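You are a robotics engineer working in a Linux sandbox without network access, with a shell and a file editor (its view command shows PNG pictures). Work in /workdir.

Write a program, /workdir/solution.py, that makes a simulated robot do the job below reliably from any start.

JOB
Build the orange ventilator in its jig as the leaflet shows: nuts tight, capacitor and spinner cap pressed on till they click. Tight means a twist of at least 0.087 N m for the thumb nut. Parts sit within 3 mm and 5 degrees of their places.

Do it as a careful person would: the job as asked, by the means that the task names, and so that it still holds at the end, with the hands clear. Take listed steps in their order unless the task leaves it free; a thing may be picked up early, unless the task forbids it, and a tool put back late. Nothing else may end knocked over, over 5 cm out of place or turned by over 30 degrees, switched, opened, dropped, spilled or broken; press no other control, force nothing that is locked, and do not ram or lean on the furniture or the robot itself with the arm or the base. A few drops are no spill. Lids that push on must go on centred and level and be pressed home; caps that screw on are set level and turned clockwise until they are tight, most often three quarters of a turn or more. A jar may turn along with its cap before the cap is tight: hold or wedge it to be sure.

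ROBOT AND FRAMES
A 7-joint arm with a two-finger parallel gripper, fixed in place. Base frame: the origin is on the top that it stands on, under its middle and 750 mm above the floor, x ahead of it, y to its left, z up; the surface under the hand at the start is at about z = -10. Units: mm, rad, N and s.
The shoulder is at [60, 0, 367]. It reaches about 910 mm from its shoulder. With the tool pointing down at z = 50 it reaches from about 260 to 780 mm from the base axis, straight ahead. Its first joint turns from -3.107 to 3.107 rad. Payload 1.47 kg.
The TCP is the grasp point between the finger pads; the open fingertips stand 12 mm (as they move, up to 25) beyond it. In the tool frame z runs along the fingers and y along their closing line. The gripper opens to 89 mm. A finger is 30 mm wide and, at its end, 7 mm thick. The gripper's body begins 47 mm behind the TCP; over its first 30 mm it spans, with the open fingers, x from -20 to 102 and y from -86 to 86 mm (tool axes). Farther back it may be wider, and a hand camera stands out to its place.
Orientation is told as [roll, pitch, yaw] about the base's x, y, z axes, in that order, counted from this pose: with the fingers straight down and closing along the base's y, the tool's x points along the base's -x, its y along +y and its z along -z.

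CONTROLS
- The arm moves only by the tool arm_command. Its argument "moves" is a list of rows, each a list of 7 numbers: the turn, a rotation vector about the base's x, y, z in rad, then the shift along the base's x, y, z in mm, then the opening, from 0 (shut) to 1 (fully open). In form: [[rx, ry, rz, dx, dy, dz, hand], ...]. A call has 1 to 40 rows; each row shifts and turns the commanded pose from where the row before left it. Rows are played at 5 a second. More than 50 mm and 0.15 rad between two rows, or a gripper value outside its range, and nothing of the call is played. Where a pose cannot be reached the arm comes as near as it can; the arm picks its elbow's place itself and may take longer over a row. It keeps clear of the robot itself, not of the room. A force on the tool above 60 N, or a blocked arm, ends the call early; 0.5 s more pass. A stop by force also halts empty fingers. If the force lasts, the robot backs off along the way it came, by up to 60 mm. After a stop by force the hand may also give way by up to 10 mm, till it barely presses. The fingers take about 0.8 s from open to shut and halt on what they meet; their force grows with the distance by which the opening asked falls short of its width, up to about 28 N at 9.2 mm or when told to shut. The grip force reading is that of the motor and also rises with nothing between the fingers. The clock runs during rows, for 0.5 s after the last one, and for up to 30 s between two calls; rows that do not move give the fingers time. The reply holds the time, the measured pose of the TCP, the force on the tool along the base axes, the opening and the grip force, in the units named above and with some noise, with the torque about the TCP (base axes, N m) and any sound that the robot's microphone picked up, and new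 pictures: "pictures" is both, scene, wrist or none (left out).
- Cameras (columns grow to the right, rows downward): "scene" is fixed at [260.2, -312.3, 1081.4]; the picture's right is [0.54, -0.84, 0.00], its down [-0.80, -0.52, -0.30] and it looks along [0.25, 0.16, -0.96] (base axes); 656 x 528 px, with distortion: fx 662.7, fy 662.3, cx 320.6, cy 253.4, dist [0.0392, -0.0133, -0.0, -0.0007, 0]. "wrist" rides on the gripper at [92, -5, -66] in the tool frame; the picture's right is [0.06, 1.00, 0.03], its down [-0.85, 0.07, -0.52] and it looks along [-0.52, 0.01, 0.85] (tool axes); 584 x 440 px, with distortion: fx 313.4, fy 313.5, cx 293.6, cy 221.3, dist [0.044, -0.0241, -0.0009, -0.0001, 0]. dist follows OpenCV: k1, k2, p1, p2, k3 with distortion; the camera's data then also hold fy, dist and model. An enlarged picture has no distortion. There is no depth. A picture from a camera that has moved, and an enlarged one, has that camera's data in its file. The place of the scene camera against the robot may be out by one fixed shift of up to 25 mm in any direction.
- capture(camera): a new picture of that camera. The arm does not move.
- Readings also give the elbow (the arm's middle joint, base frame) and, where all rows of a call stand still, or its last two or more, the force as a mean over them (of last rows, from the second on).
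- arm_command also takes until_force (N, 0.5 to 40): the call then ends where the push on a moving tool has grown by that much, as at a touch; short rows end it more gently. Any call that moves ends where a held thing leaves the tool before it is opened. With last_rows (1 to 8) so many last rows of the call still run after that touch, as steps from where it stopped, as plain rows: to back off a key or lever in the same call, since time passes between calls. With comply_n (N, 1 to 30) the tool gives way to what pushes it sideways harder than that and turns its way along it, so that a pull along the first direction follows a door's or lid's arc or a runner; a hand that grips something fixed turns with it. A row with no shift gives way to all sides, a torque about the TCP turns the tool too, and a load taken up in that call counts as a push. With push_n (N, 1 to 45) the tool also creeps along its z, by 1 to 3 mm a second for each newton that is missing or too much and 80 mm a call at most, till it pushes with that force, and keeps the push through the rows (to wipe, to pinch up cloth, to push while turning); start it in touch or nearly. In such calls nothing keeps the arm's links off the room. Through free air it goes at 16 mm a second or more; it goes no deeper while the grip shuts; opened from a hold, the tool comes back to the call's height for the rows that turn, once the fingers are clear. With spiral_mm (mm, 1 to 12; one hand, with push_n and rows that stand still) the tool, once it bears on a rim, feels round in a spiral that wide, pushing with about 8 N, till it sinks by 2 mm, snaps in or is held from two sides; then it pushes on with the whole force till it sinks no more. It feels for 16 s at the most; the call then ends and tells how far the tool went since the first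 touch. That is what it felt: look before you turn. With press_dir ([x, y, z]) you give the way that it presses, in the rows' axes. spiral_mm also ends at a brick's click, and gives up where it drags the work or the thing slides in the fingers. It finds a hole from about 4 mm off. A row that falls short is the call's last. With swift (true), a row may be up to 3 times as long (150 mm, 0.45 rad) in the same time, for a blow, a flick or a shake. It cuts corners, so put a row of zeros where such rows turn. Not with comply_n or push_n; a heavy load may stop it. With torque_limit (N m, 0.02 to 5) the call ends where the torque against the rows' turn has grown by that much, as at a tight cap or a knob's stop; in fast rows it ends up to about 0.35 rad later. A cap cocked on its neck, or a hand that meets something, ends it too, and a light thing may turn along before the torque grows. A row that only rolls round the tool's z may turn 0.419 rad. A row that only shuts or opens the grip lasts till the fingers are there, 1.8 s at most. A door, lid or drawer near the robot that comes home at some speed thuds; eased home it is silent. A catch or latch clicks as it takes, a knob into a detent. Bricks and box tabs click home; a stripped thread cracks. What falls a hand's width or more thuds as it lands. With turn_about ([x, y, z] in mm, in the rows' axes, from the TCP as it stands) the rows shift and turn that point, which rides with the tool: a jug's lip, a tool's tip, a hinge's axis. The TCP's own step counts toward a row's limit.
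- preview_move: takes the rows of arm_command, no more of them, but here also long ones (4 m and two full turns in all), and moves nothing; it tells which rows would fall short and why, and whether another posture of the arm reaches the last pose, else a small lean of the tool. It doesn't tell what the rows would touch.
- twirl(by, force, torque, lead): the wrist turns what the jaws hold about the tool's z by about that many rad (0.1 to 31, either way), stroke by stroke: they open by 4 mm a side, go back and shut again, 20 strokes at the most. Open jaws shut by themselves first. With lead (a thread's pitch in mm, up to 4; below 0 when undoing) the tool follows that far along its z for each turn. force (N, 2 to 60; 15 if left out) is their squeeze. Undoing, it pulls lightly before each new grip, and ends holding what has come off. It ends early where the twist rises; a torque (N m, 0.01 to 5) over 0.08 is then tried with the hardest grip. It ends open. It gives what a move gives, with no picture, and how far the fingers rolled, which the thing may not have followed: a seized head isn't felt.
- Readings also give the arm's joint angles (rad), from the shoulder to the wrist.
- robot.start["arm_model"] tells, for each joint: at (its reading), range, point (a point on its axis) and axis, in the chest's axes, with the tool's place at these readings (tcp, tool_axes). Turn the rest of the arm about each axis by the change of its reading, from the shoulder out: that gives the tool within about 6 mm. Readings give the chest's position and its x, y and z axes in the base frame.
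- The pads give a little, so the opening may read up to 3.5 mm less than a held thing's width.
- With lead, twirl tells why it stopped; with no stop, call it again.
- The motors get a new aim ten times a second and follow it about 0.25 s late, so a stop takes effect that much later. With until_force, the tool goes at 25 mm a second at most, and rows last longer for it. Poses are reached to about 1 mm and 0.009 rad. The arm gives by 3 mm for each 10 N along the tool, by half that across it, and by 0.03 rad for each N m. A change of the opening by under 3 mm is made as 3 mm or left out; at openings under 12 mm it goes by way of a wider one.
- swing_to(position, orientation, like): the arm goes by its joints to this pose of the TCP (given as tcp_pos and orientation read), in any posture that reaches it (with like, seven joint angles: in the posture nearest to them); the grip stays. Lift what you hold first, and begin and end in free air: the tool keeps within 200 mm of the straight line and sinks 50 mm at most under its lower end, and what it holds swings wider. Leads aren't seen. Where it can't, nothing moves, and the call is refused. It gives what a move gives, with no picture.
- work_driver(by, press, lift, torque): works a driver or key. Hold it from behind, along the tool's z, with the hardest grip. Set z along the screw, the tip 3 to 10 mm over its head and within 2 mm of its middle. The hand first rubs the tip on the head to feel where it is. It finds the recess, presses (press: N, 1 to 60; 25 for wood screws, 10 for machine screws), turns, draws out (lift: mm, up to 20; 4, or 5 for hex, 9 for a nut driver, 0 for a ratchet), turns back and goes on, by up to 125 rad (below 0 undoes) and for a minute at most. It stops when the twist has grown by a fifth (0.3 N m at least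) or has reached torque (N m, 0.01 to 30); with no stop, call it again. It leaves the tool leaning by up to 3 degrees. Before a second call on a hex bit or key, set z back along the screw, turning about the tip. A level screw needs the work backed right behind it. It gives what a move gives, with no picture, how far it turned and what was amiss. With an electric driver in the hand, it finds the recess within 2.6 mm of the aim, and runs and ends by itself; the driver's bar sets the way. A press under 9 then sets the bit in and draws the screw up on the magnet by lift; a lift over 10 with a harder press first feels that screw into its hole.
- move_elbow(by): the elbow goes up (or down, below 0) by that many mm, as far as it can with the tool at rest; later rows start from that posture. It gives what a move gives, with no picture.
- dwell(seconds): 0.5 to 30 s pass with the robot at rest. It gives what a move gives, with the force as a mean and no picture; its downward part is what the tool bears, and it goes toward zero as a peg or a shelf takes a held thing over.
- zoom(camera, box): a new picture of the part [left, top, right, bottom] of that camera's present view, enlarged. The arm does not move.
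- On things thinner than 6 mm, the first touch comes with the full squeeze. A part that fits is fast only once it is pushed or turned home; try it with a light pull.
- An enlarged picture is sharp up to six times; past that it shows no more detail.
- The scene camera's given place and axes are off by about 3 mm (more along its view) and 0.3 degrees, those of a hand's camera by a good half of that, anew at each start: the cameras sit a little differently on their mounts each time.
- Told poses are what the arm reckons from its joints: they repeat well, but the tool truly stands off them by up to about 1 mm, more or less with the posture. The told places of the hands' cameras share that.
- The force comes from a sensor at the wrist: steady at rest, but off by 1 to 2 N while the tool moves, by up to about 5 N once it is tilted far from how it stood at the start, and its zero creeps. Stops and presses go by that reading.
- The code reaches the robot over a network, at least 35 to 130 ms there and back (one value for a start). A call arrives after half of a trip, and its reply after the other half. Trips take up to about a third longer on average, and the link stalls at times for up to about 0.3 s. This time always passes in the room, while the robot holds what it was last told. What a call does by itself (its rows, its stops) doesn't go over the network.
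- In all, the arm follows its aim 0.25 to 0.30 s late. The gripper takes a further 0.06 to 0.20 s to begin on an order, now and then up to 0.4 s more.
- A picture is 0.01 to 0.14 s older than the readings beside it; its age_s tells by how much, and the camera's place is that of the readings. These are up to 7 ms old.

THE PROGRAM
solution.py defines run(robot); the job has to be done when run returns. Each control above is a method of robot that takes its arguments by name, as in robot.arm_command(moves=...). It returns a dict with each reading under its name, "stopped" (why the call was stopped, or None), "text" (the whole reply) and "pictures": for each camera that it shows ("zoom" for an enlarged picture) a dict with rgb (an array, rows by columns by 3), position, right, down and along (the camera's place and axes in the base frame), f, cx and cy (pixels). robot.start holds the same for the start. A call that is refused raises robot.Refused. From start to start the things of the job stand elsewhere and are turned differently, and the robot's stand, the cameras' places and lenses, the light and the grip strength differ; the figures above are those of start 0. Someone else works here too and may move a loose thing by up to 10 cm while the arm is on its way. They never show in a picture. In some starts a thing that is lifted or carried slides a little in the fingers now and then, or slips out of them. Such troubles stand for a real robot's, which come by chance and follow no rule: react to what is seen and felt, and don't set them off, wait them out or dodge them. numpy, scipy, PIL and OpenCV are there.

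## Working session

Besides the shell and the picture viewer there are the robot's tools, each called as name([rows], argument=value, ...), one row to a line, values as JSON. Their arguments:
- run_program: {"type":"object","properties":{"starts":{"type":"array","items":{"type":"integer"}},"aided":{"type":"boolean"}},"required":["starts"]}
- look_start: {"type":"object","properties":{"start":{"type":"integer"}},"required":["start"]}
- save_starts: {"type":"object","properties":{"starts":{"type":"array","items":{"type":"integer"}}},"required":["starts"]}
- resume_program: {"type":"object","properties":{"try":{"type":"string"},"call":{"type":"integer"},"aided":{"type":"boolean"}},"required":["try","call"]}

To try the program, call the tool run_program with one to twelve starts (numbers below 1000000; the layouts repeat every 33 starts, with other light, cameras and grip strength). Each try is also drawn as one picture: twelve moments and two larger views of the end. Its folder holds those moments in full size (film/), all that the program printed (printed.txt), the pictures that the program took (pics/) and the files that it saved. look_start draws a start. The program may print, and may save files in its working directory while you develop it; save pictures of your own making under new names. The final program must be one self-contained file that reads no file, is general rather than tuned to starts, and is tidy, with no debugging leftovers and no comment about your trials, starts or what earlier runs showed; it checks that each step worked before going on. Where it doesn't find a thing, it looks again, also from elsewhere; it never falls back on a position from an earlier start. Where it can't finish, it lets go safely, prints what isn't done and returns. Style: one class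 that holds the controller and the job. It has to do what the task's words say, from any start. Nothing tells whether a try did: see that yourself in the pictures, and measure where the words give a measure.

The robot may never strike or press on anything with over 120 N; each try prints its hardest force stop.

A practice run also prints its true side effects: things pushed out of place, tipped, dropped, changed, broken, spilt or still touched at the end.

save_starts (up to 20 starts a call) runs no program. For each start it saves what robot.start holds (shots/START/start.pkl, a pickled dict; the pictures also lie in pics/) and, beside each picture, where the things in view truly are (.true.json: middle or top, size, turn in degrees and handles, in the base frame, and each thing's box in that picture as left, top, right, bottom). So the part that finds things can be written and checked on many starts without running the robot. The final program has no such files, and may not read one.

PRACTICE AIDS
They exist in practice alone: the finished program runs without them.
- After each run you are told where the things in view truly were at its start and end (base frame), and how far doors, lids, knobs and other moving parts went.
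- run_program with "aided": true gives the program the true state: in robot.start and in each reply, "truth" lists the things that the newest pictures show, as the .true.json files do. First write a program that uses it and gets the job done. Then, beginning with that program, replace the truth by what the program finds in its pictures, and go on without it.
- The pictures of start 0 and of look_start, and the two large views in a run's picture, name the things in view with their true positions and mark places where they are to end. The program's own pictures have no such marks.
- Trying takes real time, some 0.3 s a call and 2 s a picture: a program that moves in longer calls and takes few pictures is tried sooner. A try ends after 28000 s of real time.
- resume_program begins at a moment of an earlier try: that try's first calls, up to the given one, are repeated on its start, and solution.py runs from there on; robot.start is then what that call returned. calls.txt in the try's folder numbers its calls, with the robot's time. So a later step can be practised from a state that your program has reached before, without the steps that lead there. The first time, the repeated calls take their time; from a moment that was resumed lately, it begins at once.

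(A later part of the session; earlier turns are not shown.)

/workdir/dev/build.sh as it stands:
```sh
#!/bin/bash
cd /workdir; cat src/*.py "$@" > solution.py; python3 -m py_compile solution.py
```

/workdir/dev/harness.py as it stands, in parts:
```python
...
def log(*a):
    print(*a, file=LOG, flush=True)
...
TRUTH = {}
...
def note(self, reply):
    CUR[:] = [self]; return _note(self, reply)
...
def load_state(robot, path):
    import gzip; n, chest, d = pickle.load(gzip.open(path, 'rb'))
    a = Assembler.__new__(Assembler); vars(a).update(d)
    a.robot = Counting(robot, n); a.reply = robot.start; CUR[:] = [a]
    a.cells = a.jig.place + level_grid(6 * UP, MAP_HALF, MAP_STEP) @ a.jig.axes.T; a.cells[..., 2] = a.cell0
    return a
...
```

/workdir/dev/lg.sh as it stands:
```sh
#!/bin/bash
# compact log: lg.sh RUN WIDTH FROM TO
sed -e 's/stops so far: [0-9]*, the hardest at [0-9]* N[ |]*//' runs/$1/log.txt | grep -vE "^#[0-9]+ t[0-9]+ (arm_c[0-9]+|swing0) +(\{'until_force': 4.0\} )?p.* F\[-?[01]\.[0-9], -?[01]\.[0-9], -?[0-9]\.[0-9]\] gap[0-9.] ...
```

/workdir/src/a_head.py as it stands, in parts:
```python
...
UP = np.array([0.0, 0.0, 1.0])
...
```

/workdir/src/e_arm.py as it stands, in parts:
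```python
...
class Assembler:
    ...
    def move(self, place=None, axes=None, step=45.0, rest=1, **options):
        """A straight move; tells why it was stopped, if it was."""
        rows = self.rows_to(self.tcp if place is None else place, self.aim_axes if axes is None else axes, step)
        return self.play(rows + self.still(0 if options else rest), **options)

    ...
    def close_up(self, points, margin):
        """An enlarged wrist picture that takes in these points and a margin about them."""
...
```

```bash
cd /workdir && cat > dev/t2.py <<'E'
@guarded
def run(robot):
    a = load_state(robot, '/workdir/runs/039_start10/state_15.pkl'); a.aim_axes = np.eye(3); a.note(robot.start); a.opening = 0
    z0 = a.tcp[2]
    for k in range(14):
        a.move(a.aim - 1.5 * UP, rest=2); log('T', a.reply['ft_torque'])
        if a.force[2] > 22 or a.tcp[2] < z0 - 12: break
    a.close_up(a.tcp - 20 * UP, 60); log([(t['name'], t['tilt'], t['yaw']) for t in TRUTH['last'] if t['name'] in ('motor rotor', 'fan impeller', 'rear shell')] if isinstance(TRUTH['last'], list) else TRUTH['last'])
E
dev/build.sh dev/harness.py dev/t2.py; dev/lg.sh 039_start11 135 "STEP 3" "slipped" | grep -v "id size" | awk '/uf6.0/{n++; if(n>3) next} {print}' | grep -v "^#.* c[12] p" | head -40
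```

```text
== STEP 3 rotor
#185 t335 c2 {uf8.0} p[362.6,-105.8,252.2] e[0.2,-0.1,0.1] F[0.0,0.5,0.2] gap88.7 
#188 t340 c6 {uf8.0} p[423.2,-98.9,99.6] e[-0.3,0.4,0.1] F[0.2,0.4,0.9] gap81.6 
f27 measure rotor m0.62 [1.68 2.76 0. ] turn [ 0. -0. 0.1] T [0.2 0.2 0.4] tilt 90
#191 t345 c10 {uf3.0} p[425.7,-97.2,26.9] e[0.8,-0.7,-0.2] F[0.3,0.4,0.8] gap53.7 
f28 take rotor m0.69 [ 0.74 -0.37 0. ] T [-0.7 -0.5 0.4] tilt 90
took rotor off -90 lean 0.00 tips 7.0 pitch 1.5707963267948963 gap 40.8 held [-21.7 -0.03 10.43]
#198 t362 c13 {uf8.0} p[417.9,61.0,45.1] e[0.0,0.3,0.4] F[0.2,0.6,-3.2] gap40.8 
f29 check_load rotor m0.73 [ 0.02 -0.03 -0.22] turn [ 0.2 -0. -0. ] T [-0.3 1.1 0.7] tilt 90
f30 check_load rotor m0.72 [ 0.02 -0.04 -0.19] turn [ 0.2 -0. -0. ] T [-0.3 1.1 0.7] tilt 90
#201 t366 c8 {uf2.5} p[417.9,60.8,27.0] e[0.0,-0.0,5.0] F[0.4,0.2,-2.3] gap40.8 st 8: F
#206 t379 c7 {uf8.0} p[417.4,13.4,102.1] e[0.2,0.1,-0.8] F[0.3,0.4,0.8] gap48.3 
f31 measure rotor m0.51 [-0.24 0.86 0. ] turn [ 0. 0. -0.6] T [1.5 0.5 0.7] tilt 90
#209 t384 c9 {uf3.0} p[415.8,13.8,32.3] e[-0.5,-0.3,-0.1] F[0.4,0.3,0.8] gap21.8 
f32 take rotor m0.55 [0.03 0.29 0. ] turn [ 0. 0. -0.3] T [0.7 0. 0.7] tilt 90
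took rotor off 90 lean -0.87 tips 8.8 pitch None gap 9.2 held [33.12 0.34 63.41]
#215 t398 c7 {uf8.0} p[314.7,-381.6,145.2] e[-1.0,0.2,-0.7] F[0.6,0.5,-3.2] gap9.2 
f33 check_load rotor m0.29 [ 1.87 -1.65 -0.2 ] turn [-1.3 -1.4 -0. ] T [ 1.1 -1.6 -1.9] tilt 32
f34 check_load rotor m0.26 [ 3.5 -3.1 -3.73] turn [0.7 0.8 0. ] T [-2.7 1.9 0.7] tilt 32
f35 sight_seat m0.34 [ 0.11 -0.06 0. ] 
#219 t401 c20 {uf6.0} p[316.3,-381.9,126.5] e[0.5,-0.1,42.9] F[1.1,-0.1,-2.1] gap9.2 st 6: F
#221 t404 c19 {uf6.0} p[315.8,-383.0,126.0] e[-0.0,-1.2,42.4] F[0.8,0.0,-2.1] gap9.2 st 5: F
f36 check_load rotor m0.34 [-0.07 0.07 -0.13] turn [-0.1 -0.1 -0. ] T [ 1.6 -1.7 -1.5] tilt 31
f37 check_load rotor m0.29 [-4.23 3.98 0.99] turn [1.7 1.9 0. ] T [ 3.8 -3.8 -1.6] tilt 31
#224 t406 c20 {uf6.0} p[316.8,-383.7,125.1] e[0.9,-0.5,41.4] F[1.2,-0.2,-1.8] gap9.2 st 6: F
!! TROUBLE the rotor does not go into its seat
#257 t464 c19 {uf8.0} p[435.1,56.0,62.2] e[1.6,-0.7,12.2] F[0.1,0.7,-2.7] gap9.2 st 18: F
!! TROUBLE the arm did not get where it was sent
#263 t487 c19 {uf8.0} p[424.4,7.6,63.0] e[1.3,-0.6,13.0] F[0.5,0.7,-2.9] gap9.2 st 18: F
!! TROUBLE the arm did not get where it was sent
#267 t499 c13 {uf8.0} p[484.2,-9.9,62.5] e[0.5,0.2,12.5] F[0.2,0.7,-3.0] gap9.2 st 12: F
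!! TROUBLE the arm did not get where it was sent
#273 t520 c19 {uf8.0} p[433.5,59.8,113.3] e[0.0,-0.6,63.3] F[-0.3,0.4,0.4] gap0.0 st 12: the held thing left the tool; the commanded po
!! TROUBLE the rotor slipped out of the fingers
== STEP 3 rotor
#277 t525 c2 {uf8.0} p[394.8,53.0,291.8] e[0.5,0.1,-0.3] F[0.3,0.7,0.7] gap88.7 
#295 t540 c2 {uf8.0} p[456.6,26.8,292.0] e[0.6,-0.3,-0.1] F[0.6,0.7,0.8] gap88.7 q3=-0.4 
#309 t554 c3 {uf8.0} p[146.5,-414.2,291.2] e[0.3,0.1,-0.9] F[0.3,0.5,0.4] gap88.7 
#314 t560 c2 {uf8.0} p[284.3,-602.2,292.6] e[-0.3,0.3,0.5] F[0.4,0.6,0.6] gap88.7 
#324 t567 c2 {uf8.0} p[291.2,-208.7,291.6] e[-0.0,0.6,-0.5] F[0.5,0.9,0.7] gap88.7 
```

resume_program(try="039_start10", call=734, aided=true)

```text
start 10: the program ran to its end; ended at 1851 s after 15 calls; force stops 0; side effects: wm blade is still touched; picture: runs/040_start10/film.png
truly, at the start (base frame, mm): bronze bush middle [579.0, 360.0, -2.0], turned 135.0 degrees; bronze bush middle [484.0, -39.0, -2.0], turned 112.0 degrees; wound stator middle [567.0, 169.0, 9.0], turned -119.0 degrees; motor rotor middle [379.0, 300.0, 50.0], turned 32.0 degrees; nylon spacer middle [390.0, 23.0, -3.0], turned -7.0 degrees; front shell middle [670.0, 118.0, 14.0], turned -134.0 degrees; black grommet middle [366.0, 105.0, -4.0], turned 34.0 degrees; black grommet middle [779.0, 244.0, -4.0], turned 46.0 degrees; black grommet middle [589.0, 12.0, -4.0], turned 139.0 degrees; fan impeller middle [361.0, -122.0, 2.0], turned -150.0 degrees; thumb nut middle [273.0, -44.0, -2.0], turned -116.0 degrees; thumb nut middle [398.0, 203.0, -2.0], turned 77.0 degrees; thumb nut middle [339.0, 13.0, -2.0], turned -51.0 degrees; thumb nut middle [513.0, 295.0, -2.0], turned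 -149.0 degrees; run capacitor middle [542.0, -43.0, 0.0], turned -83.0 degrees; spinner cap middle [475.0, 402.0, 2.0], turned -87.0 degrees
truly, at the end (base frame, mm): wound stator middle [471.0, 79.0, 37.0], turned -126.0 degrees; motor rotor middle [471.0, 79.0, 72.0], turned 7.0 degrees; front shell middle [471.0, 79.0, 63.0], turned -53.0 degrees; black grommet middle [779.0, 244.0, -4.0], turned 46.0 degrees; fan impeller middle [470.0, 86.0, 125.0], turned 167.0 degrees; thumb nut middle [522.0, 82.0, 88.0], turned -29.0 degrees; thumb nut middle [467.0, 131.0, 88.0], turned -31.0 degrees; run capacitor middle [428.0, 117.0, 35.0], turned 49.0 degrees; spinner cap middle [475.0, 402.0, 2.0], turned -87.0 degrees; rear shell middle [462.0, 86.0, 48.0], turned -131.0 degrees; leaflet middle [689.0, -116.0, 135.0], turned -132.0 degrees; ring choke middle [219.0, -190.0, -1.0], turned -120.0 degrees
```

```bash
cd /workdir && cat runs/040_start10/log.txt | sed -E 's/arm_c3 +//; s/ e\[[^]]*\]//; s/gap.*//' | paste - - | cut -c1-200
```

```text
#712 t1834 p[463.8, 77.5, 165.8] r[1,7,0] F[-0.6, 1.0, 2.2] 	T [-0.09, -0.11, -0.06]
#713 t1835 p[464.2, 77.5, 165.1] r[2,4,1] F[-1.1, 0.9, 4.4] 	T [-0.08, -0.16, -0.06]
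#714 t1836 p[463.9, 77.7, 164.3] r[3,2,1] F[-0.8, 0.6, 6.0] 	T [-0.06, -0.14, -0.04]
#715 t1838 p[464.0, 77.8, 164.0] r[3,2,1] F[-1.1, 0.7, 6.5] 	T [-0.07, -0.17, -0.06]
#716 t1839 p[464.8, 78.1, 163.2] r[3,0,1] F[-1.0, 0.7, 8.3] 	T [-0.07, -0.14, -0.06]
#717 t1840 p[465.2, 77.5, 162.5] r[4,-2,1] F[-1.2, 1.0, 9.4] 	T [-0.06, -0.18, -0.06]
#718 t1842 p[465.2, 78.1, 161.2] r[-1,-5,0] F[-1.5, 0.7, 11.3] 	T [-0.07, -0.23, -0.07]
#719 t1843 p[465.3, 77.8, 160.9] r[1,-6,1] F[-1.4, 0.9, 12.3] 	T [-0.05, -0.21, -0.07]
#720 t1844 p[465.4, 78.0, 159.7] r[0,-6,0] F[-2.5, 0.3, 14.5] 	T [-0.12, -0.19, -0.09]
#721 t1845 p[465.7, 77.7, 158.3] r[1,-7,1] F[-2.5, 0.9, 14.5] 	T [-0.08, -0.2, -0.08]
#722 t1847 p[465.7, 77.9, 157.0] r[0,-6,0] F[-2.6, 0.1, 14.5] 	T [-0.08, -0.18, -0.07]
#723 t1848 p[465.6, 78.0, 155.3] r[1,-6,1] F[-2.0, 0.6, 14.8] 	T [-0.04, -0.16, -0.04]
#724 t1849 p[465.7, 77.5, 154.1] r[1,-6,1] F[-2.0, 0.7, 14.2] 	T [-0.02, -0.21, -0.05]
#725 t1850 p[465.7, 78.0, 152.4] r[0,-6,-2] F[-2.3, 0.3, 14.3] 	T [-0.06, -0.21, -0.07]
[('motor rotor', 1, 7.0), ('fan impeller', 1, 167.0)]	
```

```bash
cd /workdir && wc -l src/*.py && cat src/a_head.py src/b_geom.py src/c_fit.py
```

```text
   27 src/a_head.py
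  124 src/b_geom.py
  351 src/c_fit.py
  154 src/d_find.py
  117 src/d_hand.py
  269 src/e_arm.py
  166 src/f_scan.py
  205 src/g_handle.py
  124 src/h_job.py
 1537 total
"""Assembles the orange ventilator in its jig, in the order of the leaflet.

Lengths are in mm, angles in rad and forces in N, in the robot's base frame.
Sizes of parts are nominal; the kit's own scale is measured on the jig.
"""
from collections import Counter
from functools import partial
from types import SimpleNamespace

import cv2
import numpy as np
from scipy import ndimage
from scipy.spatial.transform import Rotation

QUARTER = np.pi / 2
UP = np.array([0.0, 0.0, 1.0])
TOOL_DOWN = np.diag([-1.0, 1.0, -1.0])
SHOULDER = np.array([60.0, 0.0])
FULL_GAP = 89.0
SIDES = np.arange(24) * np.pi / 12
BLIND_HEIGHT, TOP_HEIGHT, MID_REACH = 260.0, 330.0, 450.0
MAP_HALF, MAP_STEP = 640.0, 2.0

STUD_CIRCLE, STUD_TOP = 53.12, 104.6
POCKET_OUT, POCKET_FLOOR, POCKET_TOP = 58.0, 31.7, 37.3
NUT_TORQUE, PRESS_FORCE = 0.16, 48.0
ROTOR_PITCHES = (QUARTER, QUARTER + 0.21)


# ---------------------------------------------------------------- geometry

def turn(vector):
    return Rotation.from_rotvec(vector).as_matrix()


def turn_vector(matrix):
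    return Rotation.from_matrix(matrix).as_rotvec()


def wrap(angle, period=2 * np.pi):
    return (angle + period / 2) % period - period / 2


def heading(angle):
    angle = np.asarray(angle, float)
    return np.stack([np.cos(angle), np.sin(angle), 0 * angle], -1)


def bearing(vector):
    return float(np.arctan2(vector[1], vector[0]))


def unit(vector):
    return vector / np.linalg.norm(vector, axis=-1, keepdims=True)


def point(xy, z):
    return np.array([xy[0], xy[1], z], float)


def apart(a, b):
    return float(np.hypot(a[0] - b[0], a[1] - b[1]))


def tool_axes(side, lean=0.0):
    """Fingers down, the camera toward the bearing `side`, the wrist leaning that way by `lean`."""
    return turn(UP * (side + np.pi)) @ turn([0.0, -lean, 0.0]) @ TOOL_DOWN


def side_of(axes):
    return bearing(axes[:, 1]) + np.pi / 2


def tip_reach(gap):
    """How far the fingertips stand beyond the TCP at this opening."""
    return np.sqrt(57.0 ** 2 - ((gap - 16.0) / 2) ** 2) - 31.5


# ---------------------------------------------------------------- pictures

def make_view(picture):
    return SimpleNamespace(
        rgb=picture["rgb"], eye=np.array(picture["position"], float),
        axes=np.array([picture["right"], picture["down"], picture["along"]], float).T,
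        focal=np.array([picture["f"], picture.get("fy", picture["f"])]),
        middle=np.array([picture["cx"], picture["cy"]]), dist=picture.get("dist"), tones=None, edges={})


def remount(view, fix):
    """The view with its camera shifted by fix[:3] and turned by fix[3:], in its own axes."""
    moved = SimpleNamespace(**vars(view))
    moved.eye, moved.axes = view.eye + view.axes @ fix[:3], view.axes @ turn(fix[3:])
    return moved


def distort(xy, dist):
    k1, k2, p1, p2, k3 = dist
    x, y = xy[..., 0], xy[..., 1]
    r = np.minimum(x * x + y * y, 2.5)
    return np.stack([x * k + 2 * p1 * x * y + p2 * (r + 2 * x * x),
                     y * k + p1 * (r + 2 * y * y) + 2 * p2 * x * y], -1)


def project(view, points):
    local = (points - view.eye) @ view.axes
    xy = local[..., :2] / np.maximum(local[..., 2:], 1.0)
    return view.middle + view.focal * (xy if view.dist is None else distort(xy, view.dist))


def on_level(view, pixels, z):
    """Where the rays of these pixels meet the level z."""
    seen = xy = (np.asarray(pixels, float) - view.middle) / view.focal
    for _ in range(0 if view.dist is None else 6):
        xy = xy + seen - distort(xy, view.dist)
    rays = xy @ view.axes[:, :2].T + view.axes[:, 2]
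    return view.eye + rays * ((z - view.eye[2]) / np.minimum(rays[..., 2:], -1e-3))


def in_frame(view, pixels, margin=0.0):
    size = np.array(view.rgb.shape[1::-1]) - 1
    return ((pixels >= margin) & (pixels <= size - margin)).all(-1)


def sample(image, pixels):
    flat = pixels.reshape(pixels.shape[0], -1, 2).astype(np.float32)
    values = cv2.remap(image, flat, None, cv2.INTER_LINEAR, borderMode=cv2.BORDER_REPLICATE)
    return values.reshape(pixels.shape[:-1] + image.shape[2:])


def tones(view):
    """Lightness, red against green and blue against green, all as logarithms."""
    if view.tones is None:
        smooth = cv2.GaussianBlur(view.rgb.astype(np.float32), (0, 0), 0.8)
        red, green, blue = np.moveaxis(np.log(smooth + 12), -1, 0)
        view.tones = np.dstack([(red + green + blue) / 3, red - green, blue - green])
    return view.tones


def level_grid(centre, half, step):
    """Points on a level square about the centre, rows along y and columns along x."""
    line = np.arange(-half, half + step / 2, step)
    x, y = np.meshgrid(line, line)
    return np.asarray(centre, float) + np.stack([x, y, 0 * x], -1)


def disc_mean(image, radius):
    n = int(np.ceil(radius))
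    x, y = np.mgrid[-n:n + 1, -n:n + 1]
    disc = (np.hypot(x, y) <= radius).astype(np.float32)
    return cv2.filter2D(image.astype(np.float32), -1, disc / disc.sum())


# ---------------------------------------------------------------- outlines
# An outline is a function of the eye's place in a part's own frame. It gives the
# edges seen from there, a row for each point: its place and the edge's direction.

def circle(radius, z, count=48, centre=(0.0, 0.0)):
    angles = (np.arange(count) + 0.5) * 2 * np.pi / count
    return np.hstack([point(centre, z) + radius * heading(angles), heading(angles + np.pi / 2)])


def near_arc(eye, radius, z, count=48, sign=1):
    edge = circle(radius, z, count)
    return edge[sign * (edge[:, :2] @ eye[:2] - radius ** 2) > 0]


def rim(eye, radius, z, count, facing):
    """A round edge: all of it where its face (1 for up, -1 for down) is seen, else its near arc."""
    return circle(radius, z, count) if facing * (eye[2] - z) > 0 else near_arc(eye, radius, z, count)


def line(start, end, count):
    start, end = np.array(start, float), np.array(end, float)
    share = (np.arange(count)[:, None] + 0.5) / count
    return np.hstack([start + share * (end - start), np.tile(unit(end - start), (count, 1))])


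def flanks(eye, radius, low, high, count, centre=(0.0, 0.0)):
    """The two contour lines of an upright cylinder."""
    offset = eye[:2] - centre
    spread = np.arccos(min(1.0, radius / max(np.hypot(*offset), 1e-6)))
    feet = [point(centre, 0) + radius * heading(bearing(offset) + s * spread) for s in (-1, 1)]
    return np.vstack([line(foot + low * UP, foot + high * UP, count) for foot in feet])


def dome(eye, radius, top, count, centre=(0.0, 0.0)):
    """The upper contour of a ball."""
    middle = point(centre, top - radius)
    across = unit(np.cross(UP, eye - middle))
    over = np.cross(unit(eye - middle), across)
    angles = np.linspace(0.3, np.pi - 0.3, count)[:, None]
    return np.hstack([middle + radius * (np.cos(angles) * across + np.sin(angles) * over),
                      np.cos(angles) * over - np.sin(angles) * across])


def stud_places():
    """The studs in the jig's frame, whose x points at the capacitor's pocket."""
    return STUD_CIRCLE * heading(np.pi / 4 + np.arange(4) * np.pi / 2)


def thread_edges(eye, stud):
    return np.vstack([flanks(eye, 2.4, STUD_TOP - 12, STUD_TOP - 4, 8, stud[:2]), dome(eye, 2.4, STUD_TOP, 12, stud[:2])])


def studs_outline(eye):
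    return np.vstack([np.vstack([thread_edges(eye, stud), flanks(eye, 2.05, 60, 88, 8, stud[:2])]) for stud in stud_places()])


def seat_outline(eye):
    return np.vstack([circle(14.33, 26.1, 72), circle(5.42, 20.3, 36)])


def jig_outline(eye):
    return np.vstack([seat_outline(eye), studs_outline(eye)])


def pocket_outline(eye):
    """The contours of the pocket's four dark walls."""
    edges, middle = [], point((POCKET_OUT, 0), 0)
    for out, inner, half in zip(heading(SIDES[::6]), (8.9, 17.7) * 2, (16, 7) * 2):
        beyond, along = (eye - middle) @ out, np.cross(UP, out) * half
        for face, seen in ((inner, beyond < inner), (inner + 2.1, beyond > inner + 2.1)):
            centre = middle + face * out + (POCKET_FLOOR if seen else POCKET_TOP) * UP
            edges.append(line(centre - along, centre + along, half))
    return np.vstack(edges)


def ring_outline(radius, height, bore, collar=0.0):
    def outline(eye):
        edges = [rim(eye, radius, height, 60, 1), rim(eye, radius, collar, 30 if eye[2] > height else 60, -1),
                 flanks(eye, radius, height / 3, height - 1, 5 if abs(unit(eye)[2]) > 0.5 else 22)]
        if collar and unit(eye)[2] < 0.45:
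            edges += [rim(eye, 5.6, 0.0, 50, -1), flanks(eye, 5.6, 0, collar, 6)]
        return np.vstack(edges + [circle(bore, z, 30) for z, facing in ((height, 1), (0, -1)) if facing * (eye[2] - z) > 0])
    return outline


def box_outline(length, width, height):
    half = np.array([length, width, height]) / 2

    def outline(eye):
        facing = np.sign(eye - half * UP) * (np.abs(eye - half * UP) > half)
        edges = []
        for axis in range(3):
            a, b = (axis + 1) % 3, (axis + 2) % 3
            for sign_a, sign_b in ((-1, -1), (-1, 1), (1, -1), (1, 1)):
                if facing[a] == sign_a or facing[b] == sign_b:
                    middle, along = half * UP, np.eye(3)[axis] * (half[axis] - 2)
                    middle[a], middle[b] = middle[a] + sign_a * half[a], middle[b] + sign_b * half[b]
                    edges.append(line(middle - along, middle + along, int(half[axis])))
        return np.vstack(edges)
    return outline


def cap_outline(eye):
    """A low cylinder under a flattened dome."""
    stretch, waist = np.array([1.0, 1.0, 10.0 / 14.0]), 12.0 * UP
    sight = (eye - waist) / stretch / 14.0
    share = 1 / (sight @ sight)
    across = unit(np.cross(UP, sight))
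    over = np.cross(unit(sight), across)
    angles = np.arange(60)[:, None] * np.pi / 30
    edge = sight * share + np.sqrt(1 - share) * (np.cos(angles) * across + np.sin(angles) * over)
    contour = np.hstack([waist + 14.0 * edge * stretch, (np.cos(angles) * over - np.sin(angles) * across) * stretch])
    return np.vstack([contour[edge[:, 2] > 0], flanks(eye, 14.0, 1, 12, 6), rim(eye, 14.0, 0.0, 60, -1)])


def stator_outline(eye):
    return np.vstack([circle(42.6, 27.6, 120), near_arc(eye, 21.6, 27.6, 48, -1), flanks(eye, 42.6, 10, 26, 5)])


def shaft_outline(eye):
    return np.vstack([flanks(eye, 4.78, 72, 87, 10), flanks(eye, 2.85, 92, 116, 16), near_arc(eye, 4.78, 88.4, 20),
                      rim(eye, 1.7, 118.7, 16, 1)])


def rotor_outline(eye):
    edges = [rim(eye, 18.1, 34.4, 60, 1), rim(eye, 20.9, 31.2, 60, 1), flanks(eye, 20.9, 14, 30, 8),
             near_arc(eye, 20.9, 12.9, 40), flanks(eye, 4.75, 38, 66, 12), shaft_outline(eye)]
    return np.vstack(edges + [flanks(eye, 4.7, 1, 9, 4)] * int(eye[2] < 60))


def shell_outline(eye):
    edges = [circle(14.4, 46.4, 48), circle(5.2, 46.4, 24)]
    brim = circle(42.8, 32.3, 96)
    edges.append(brim[np.abs(brim[:, :2]).min(1) > 10])
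    lug = np.vstack([circle(2.9, 32.3, 12, (STUD_CIRCLE, 0)), line((45, 7.5, 32.3), (61, 7.5, 32.3), 6),
                     line((45, -7.5, 32.3), (61, -7.5, 32.3), 6), line((62, -7, 32.3), (62, 7, 32.3), 6)])
    return np.vstack(edges + [(lug.reshape(-1, 3) @ turn(UP * k * np.pi / 2)).reshape(-1, 6) for k in range(4)])


def hub_outline(eye):
    return np.vstack([circle(20.85, 20.7, 72), circle(3.1, 20.7, 36)])


def blade_points(radii, shares):
    """Points on the three blades, at shares of the way from a blade's low edge to its high one."""
    known = [21, 28, 35.5, 43.6, 53, 60, 67, 76, 83, 88]
    high = np.interp(radii, known, np.radians([-3, 3, 10, 15, 18, 21.5, 21, 15, 2, -18]))[:, None]
    low = np.interp(radii, known, np.radians([-66, -68, -70, -72, -71, -69, -66, -60, -50, -32]))[:, None]
    angles = (low + shares * (high - low))[None] + 2 * np.pi / 3 * np.arange(3)[:, None, None]
    return radii[:, None, None] * heading(angles) + (2.3 + 15.7 * shares)[:, None] * UP


def impeller_outline(eye):
    sides = blade_points(np.arange(28.0, 70.0, 3.0), np.array([0.0, 1.0]))
    edges = np.concatenate([(sides[:, 1:] + sides[:, :-1]) / 2, unit(np.diff(sides, axis=1))], -1)
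    return np.vstack([hub_outline(eye), edges.reshape(-1, 6)])


# ---------------------------------------------------------------- the parts

def column(radius, low, high, centre=(0.0, 0.0)):
    """Points over an upright cylinder."""
    rings = [circle(radius, z, max(8, int(radius * 1.5)), centre) for z in np.linspace(low, high, int((high - low) / 7) + 2)]
    rings += [circle(r, high, max(4, int(r * 1.5)), centre) for r in np.arange(radius - 4, 0, -4.0)]
    return np.vstack(rings)[:, :3]


def block(low, high, step):
    """Points over the faces of a box."""
    lines = [np.linspace(a, b, int((b - a) / step) + 2) for a, b in zip(low, high)]
    points = np.stack(np.meshgrid(*lines), -1).reshape(-1, 3)
    return points[((points == low) | (points == high)).any(1)]


def kind(outline, points, count, width, tips, middle=None):
    """A kind of part: its shape, how many there are, the width at which it is held and the fingertips' height on it."""
    points = np.vstack(points)
    height = points[:, 2].max()
    return SimpleNamespace(outline=outline, points=points, count=count, width=width, tips=tips, height=height,
                           radius=np.hypot(*points[:, :2].T).max(), middle=middle or height / 2)


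def ring(radius, height, bore, count, tips, collar=0.0):
    return kind(ring_outline(radius, height, bore, collar), [column(radius, 0, height)], count, 2 * radius, tips)


KINDS = {
    "capacitor": kind(box_outline(16.4, 33.8, 24.4), [block((-8.2, -16.9, 0), (8.2, 16.9, 24.4), 4)], 1, 33.8, 10.0),
    "bush": ring(10.22, 13.0, 5.87, 2, 6.0),
    "stator": kind(stator_outline, [column(42.6, 0, 27.6), column(35.6, 28, 36)], 1, 71.2, 28.6),
    "rotor": kind(rotor_outline, [column(4.75, 0, 88.4), column(20.9, 12.9, 31.2), column(18.1, 32, 34.4),
                                  column(2.85, 90, 118.7)], 1, 9.5, 58.0, middle=22.0),
    "spacer": ring(8.5, 11.3, 6.0, 1, 2.5),
    "front shell": kind(shell_outline, [column(45, 0, 32.3), column(14.4, 33, 46.4)]
                        + [column(8, 28, 32.3, 54 * heading(k * np.pi / 2)) for k in range(4)], 1, 28.8, 33.8, middle=30.0),
    "grommet": ring(7.03, 9.3, 3.6, 4, 1.5),
    "nut": ring(8.4, 12.0, 2.65, 4, 3.5, collar=2.0),
    "impeller": kind(impeller_outline, [column(20.85, 0, 20.7), blade_points(np.linspace(22, 88, 16), np.linspace(0, 1, 20))
                                        .reshape(-1, 3)], 1, 41.7, 10.5, middle=15.0),
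    "cap": kind(cap_outline, [column(14, 0, 14), column(9, 15, 22)], 1, 28.0, 2.5),
}

JIG_POINTS = np.vstack([block((-66.5, -66.5, 0), (66.5, 66.5, 10.3), 4), block((48, -21, 27), (70, 21, POCKET_TOP), 5),
                        column(42, 26, 26.1)]
                       + [circle(radius, z, 72)[:, :3] for radius, z in ((55, 17), (55, 24), (46.5, 33), (46.5, 42.5))]
                       + [column(radius, 12, top, stud) for stud in stud_places()
                          for radius, top in ((13, 38), (2.4, STUD_TOP))])
STAND = block((-130, -130, 0), (137, 213, 100), 9)
TRUNK = column(55, 100, 420, SHOULDER)


# ---------------------------------------------------------------- fitting outlines to pictures

def make_pose(place, yaw=0.0, scale=1.0):
    return SimpleNamespace(place=np.array(place, float), axes=turn(UP * yaw), scale=scale, match=0.0)


def shifted(pose, step):
    """The pose after a shift step[:3], a turn step[3:6] and a growth step[6]."""
    return SimpleNamespace(place=pose.place + step[:3], axes=turn(step[3:6]) @ pose.axes,
                           scale=pose.scale + step[6], match=pose.match)


def placed(pose, local):
    return pose.place + pose.scale * np.asarray(local, float) @ pose.axes.T


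def drawn(view, outline, pose):
    """The outline's points that this view shows: in the part's frame, as pixels, and their normals."""
    edges = outline((view.eye - pose.place) @ pose.axes / pose.scale)
    pixels = project(view, placed(pose, edges[:, :3]))
    along = project(view, placed(pose, edges[:, :3] + 0.05 * edges[:, 3:])) - pixels
    normals = unit(along[:, ::-1] * [1, -1] + 1e-12)
    keep = in_frame(view, pixels, 2)
    return edges[keep, :3], pixels[keep], normals[keep]


def contrast(difference):
    """The strength of an edge; a change of hue counts for more than one of lightness."""
    return np.sqrt(np.square(difference) @ np.float32([1, 4, 4]))


def edge_offsets(view, pixels, normals, reach):
    """How far along each normal the likeliest edge lies, and whether there is one."""
    steps = np.arange(-reach - 1.5, reach + 1.51, 0.25)
    values = sample(tones(view), pixels[:, None] + steps[None, :, None] * normals[:, None])
    strength, steps = contrast(values[:, 10:] - values[:, :-10]), steps[5:-5]
    peak = (strength[:, 1:-1] >= strength[:, :-2]) & (strength[:, 1:-1] > strength[:, 2:])
    strength, steps = strength[:, 1:-1] * peak, steps[1:-1]
    best = (np.sqrt(strength) * np.exp(-0.5 * (steps / reach) ** 2)).argmax(1)
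    return steps[best], strength[np.arange(len(best)), best] > 0.07


def fit(views, outline, pose, freedom, reaches=(10, 7, 5, 3, 2), search=0.0, mount=None):
    """Draws the pose onto the edges in the views.

    `freedom` holds the expected errors of the pose, a row of seven numbers (see `shifted`) for each.
    With `search`, each view is first swept that far. With `mount`, the expected errors of the
    camera's mount, a fix for these is found too.
    """
    freedom = np.atleast_2d(np.array(freedom, float))
    count = len(freedom)

    def state(x):
        fix = None if mount is None else x[count:] * mount
        return shifted(pose, x[:count] @ freedom), views if fix is None else [remount(v, fix) for v in views], fix

    def errors(x, marks):
        now, cameras, _ = state(x)
        return np.concatenate([((project(camera, placed(now, local)) - seen) * normals).sum(1)
                               for camera, (local, seen, normals) in zip(cameras, marks)])

    for view in views:
        tones(view)
    x = np.zeros(count + (0 if mount is None else 6))
    match = 0.0
    for reach in reaches:
        now, cameras, _ = state(x)
        marks, total = [], 0
        for camera in cameras:
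            start = sweep(camera, outline, now, search) if search and reach == reaches[0] else now
            local, pixels, normals = drawn(camera, outline, start)
            total += len(local)
            if len(local):
                offsets, found = edge_offsets(camera, pixels, normals, reach)
                local, pixels, normals = local[found], (pixels + offsets[:, None] * normals)[found], normals[found]
            marks.append((local, pixels, normals))
        error = errors(x, marks)
        if len(error) < 8:
            match = 0.0
            break
        slopes = np.array([errors(x + 1e-3 * e, marks) - error for e in np.eye(len(x))]).T / 1e-3
        step = np.zeros(len(x))
        for slack in (16, 4, 2, 1, 1, 1, 1, 1):
            weight = 0.3 / (1 + ((error + slopes @ step) / (slack * max(0.5, reach / 5))) ** 2)
            step = -np.linalg.solve(slopes.T * weight @ slopes + np.eye(len(x)), slopes.T * weight @ error + x)
        x = x + step
        match = float((np.abs(errors(x, marks)) < 1.2).sum() / total)
    found, _, fix = state(x)
    found.match, found.fix = match, fix
    return found


def freedom(across=0.0, up=0.0, tilt=0.0, yaw=0.0, scale=0.0):
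    spread = np.array([across, across, up, tilt, tilt, yaw, scale])
    return np.diag(spread)[spread > 0]


def edge_map(view, sector):
    """How clearly each pixel lies on an edge whose normal points into this eighth of a half turn."""
    if sector not in view.edges:
        by_y, by_x = np.gradient(cv2.GaussianBlur(tones(view), (0, 0), 1.5), axis=(0, 1))
        for k, (c, s, _) in enumerate(heading(np.arange(8) * np.pi / 8).astype(np.float32)):
            clear = np.maximum(contrast(c * by_x + s * by_y) - contrast(c * by_y - s * by_x), 0)
            view.edges[k] = clear / (clear + 0.02)
    return view.edges[sector]


def sweep(view, outline, pose, radius):
    """Slides the pose level, by up to `radius`, to where most of its outline lies on edges."""
    local, pixels, normals = drawn(view, outline, pose)
    if len(pixels) < 8:
        return SimpleNamespace(**{**vars(pose), "match": 0.0})
    middle = placed(pose, local.mean(0))
    span = int(min(radius * view.focal[0] / ((middle - view.eye) @ view.axes[:, 2]), 260)) + 2
    sectors = np.round(np.arctan2(normals[:, 1], normals[:, 0]) / np.pi * 8).astype(int) % 8
    score = np.zeros((2 * span + 1, 2 * span + 1), np.float32)
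    for sector in set(sectors):
        edge = np.pad(edge_map(view, sector), span)
        for u, v in np.round(pixels[sectors == sector]).astype(int):
            score += edge[v:v + 2 * span + 1, u:u + 2 * span + 1]
    v, u = np.unravel_index(score.argmax(), score.shape)
    shift = on_level(view, project(view, middle) + [u - span, v - span], middle[2]) - middle
    found = shifted(pose, np.r_[shift, 0, 0, 0, 0])
    found.match = float(score.max() / len(pixels))
    return found


def resting(name, middle, scale, yaw=0.0, pitch=0.0):
    """The pose of a part that rests on the table with its middle over this point, tipped about its own y."""
    part = KINDS[name]
    pose = make_pose(middle, yaw, scale)
    pose.axes = pose.axes @ turn([0.0, pitch, 0.0])
    pose.place = pose.place - scale * point(part.middle * pose.axes[:, 2], (part.points @ pose.axes[2]).min())
    return pose


def pitch_of(axes):
    return float(np.arctan2(-axes[2, 0], axes[2, 2]))
```

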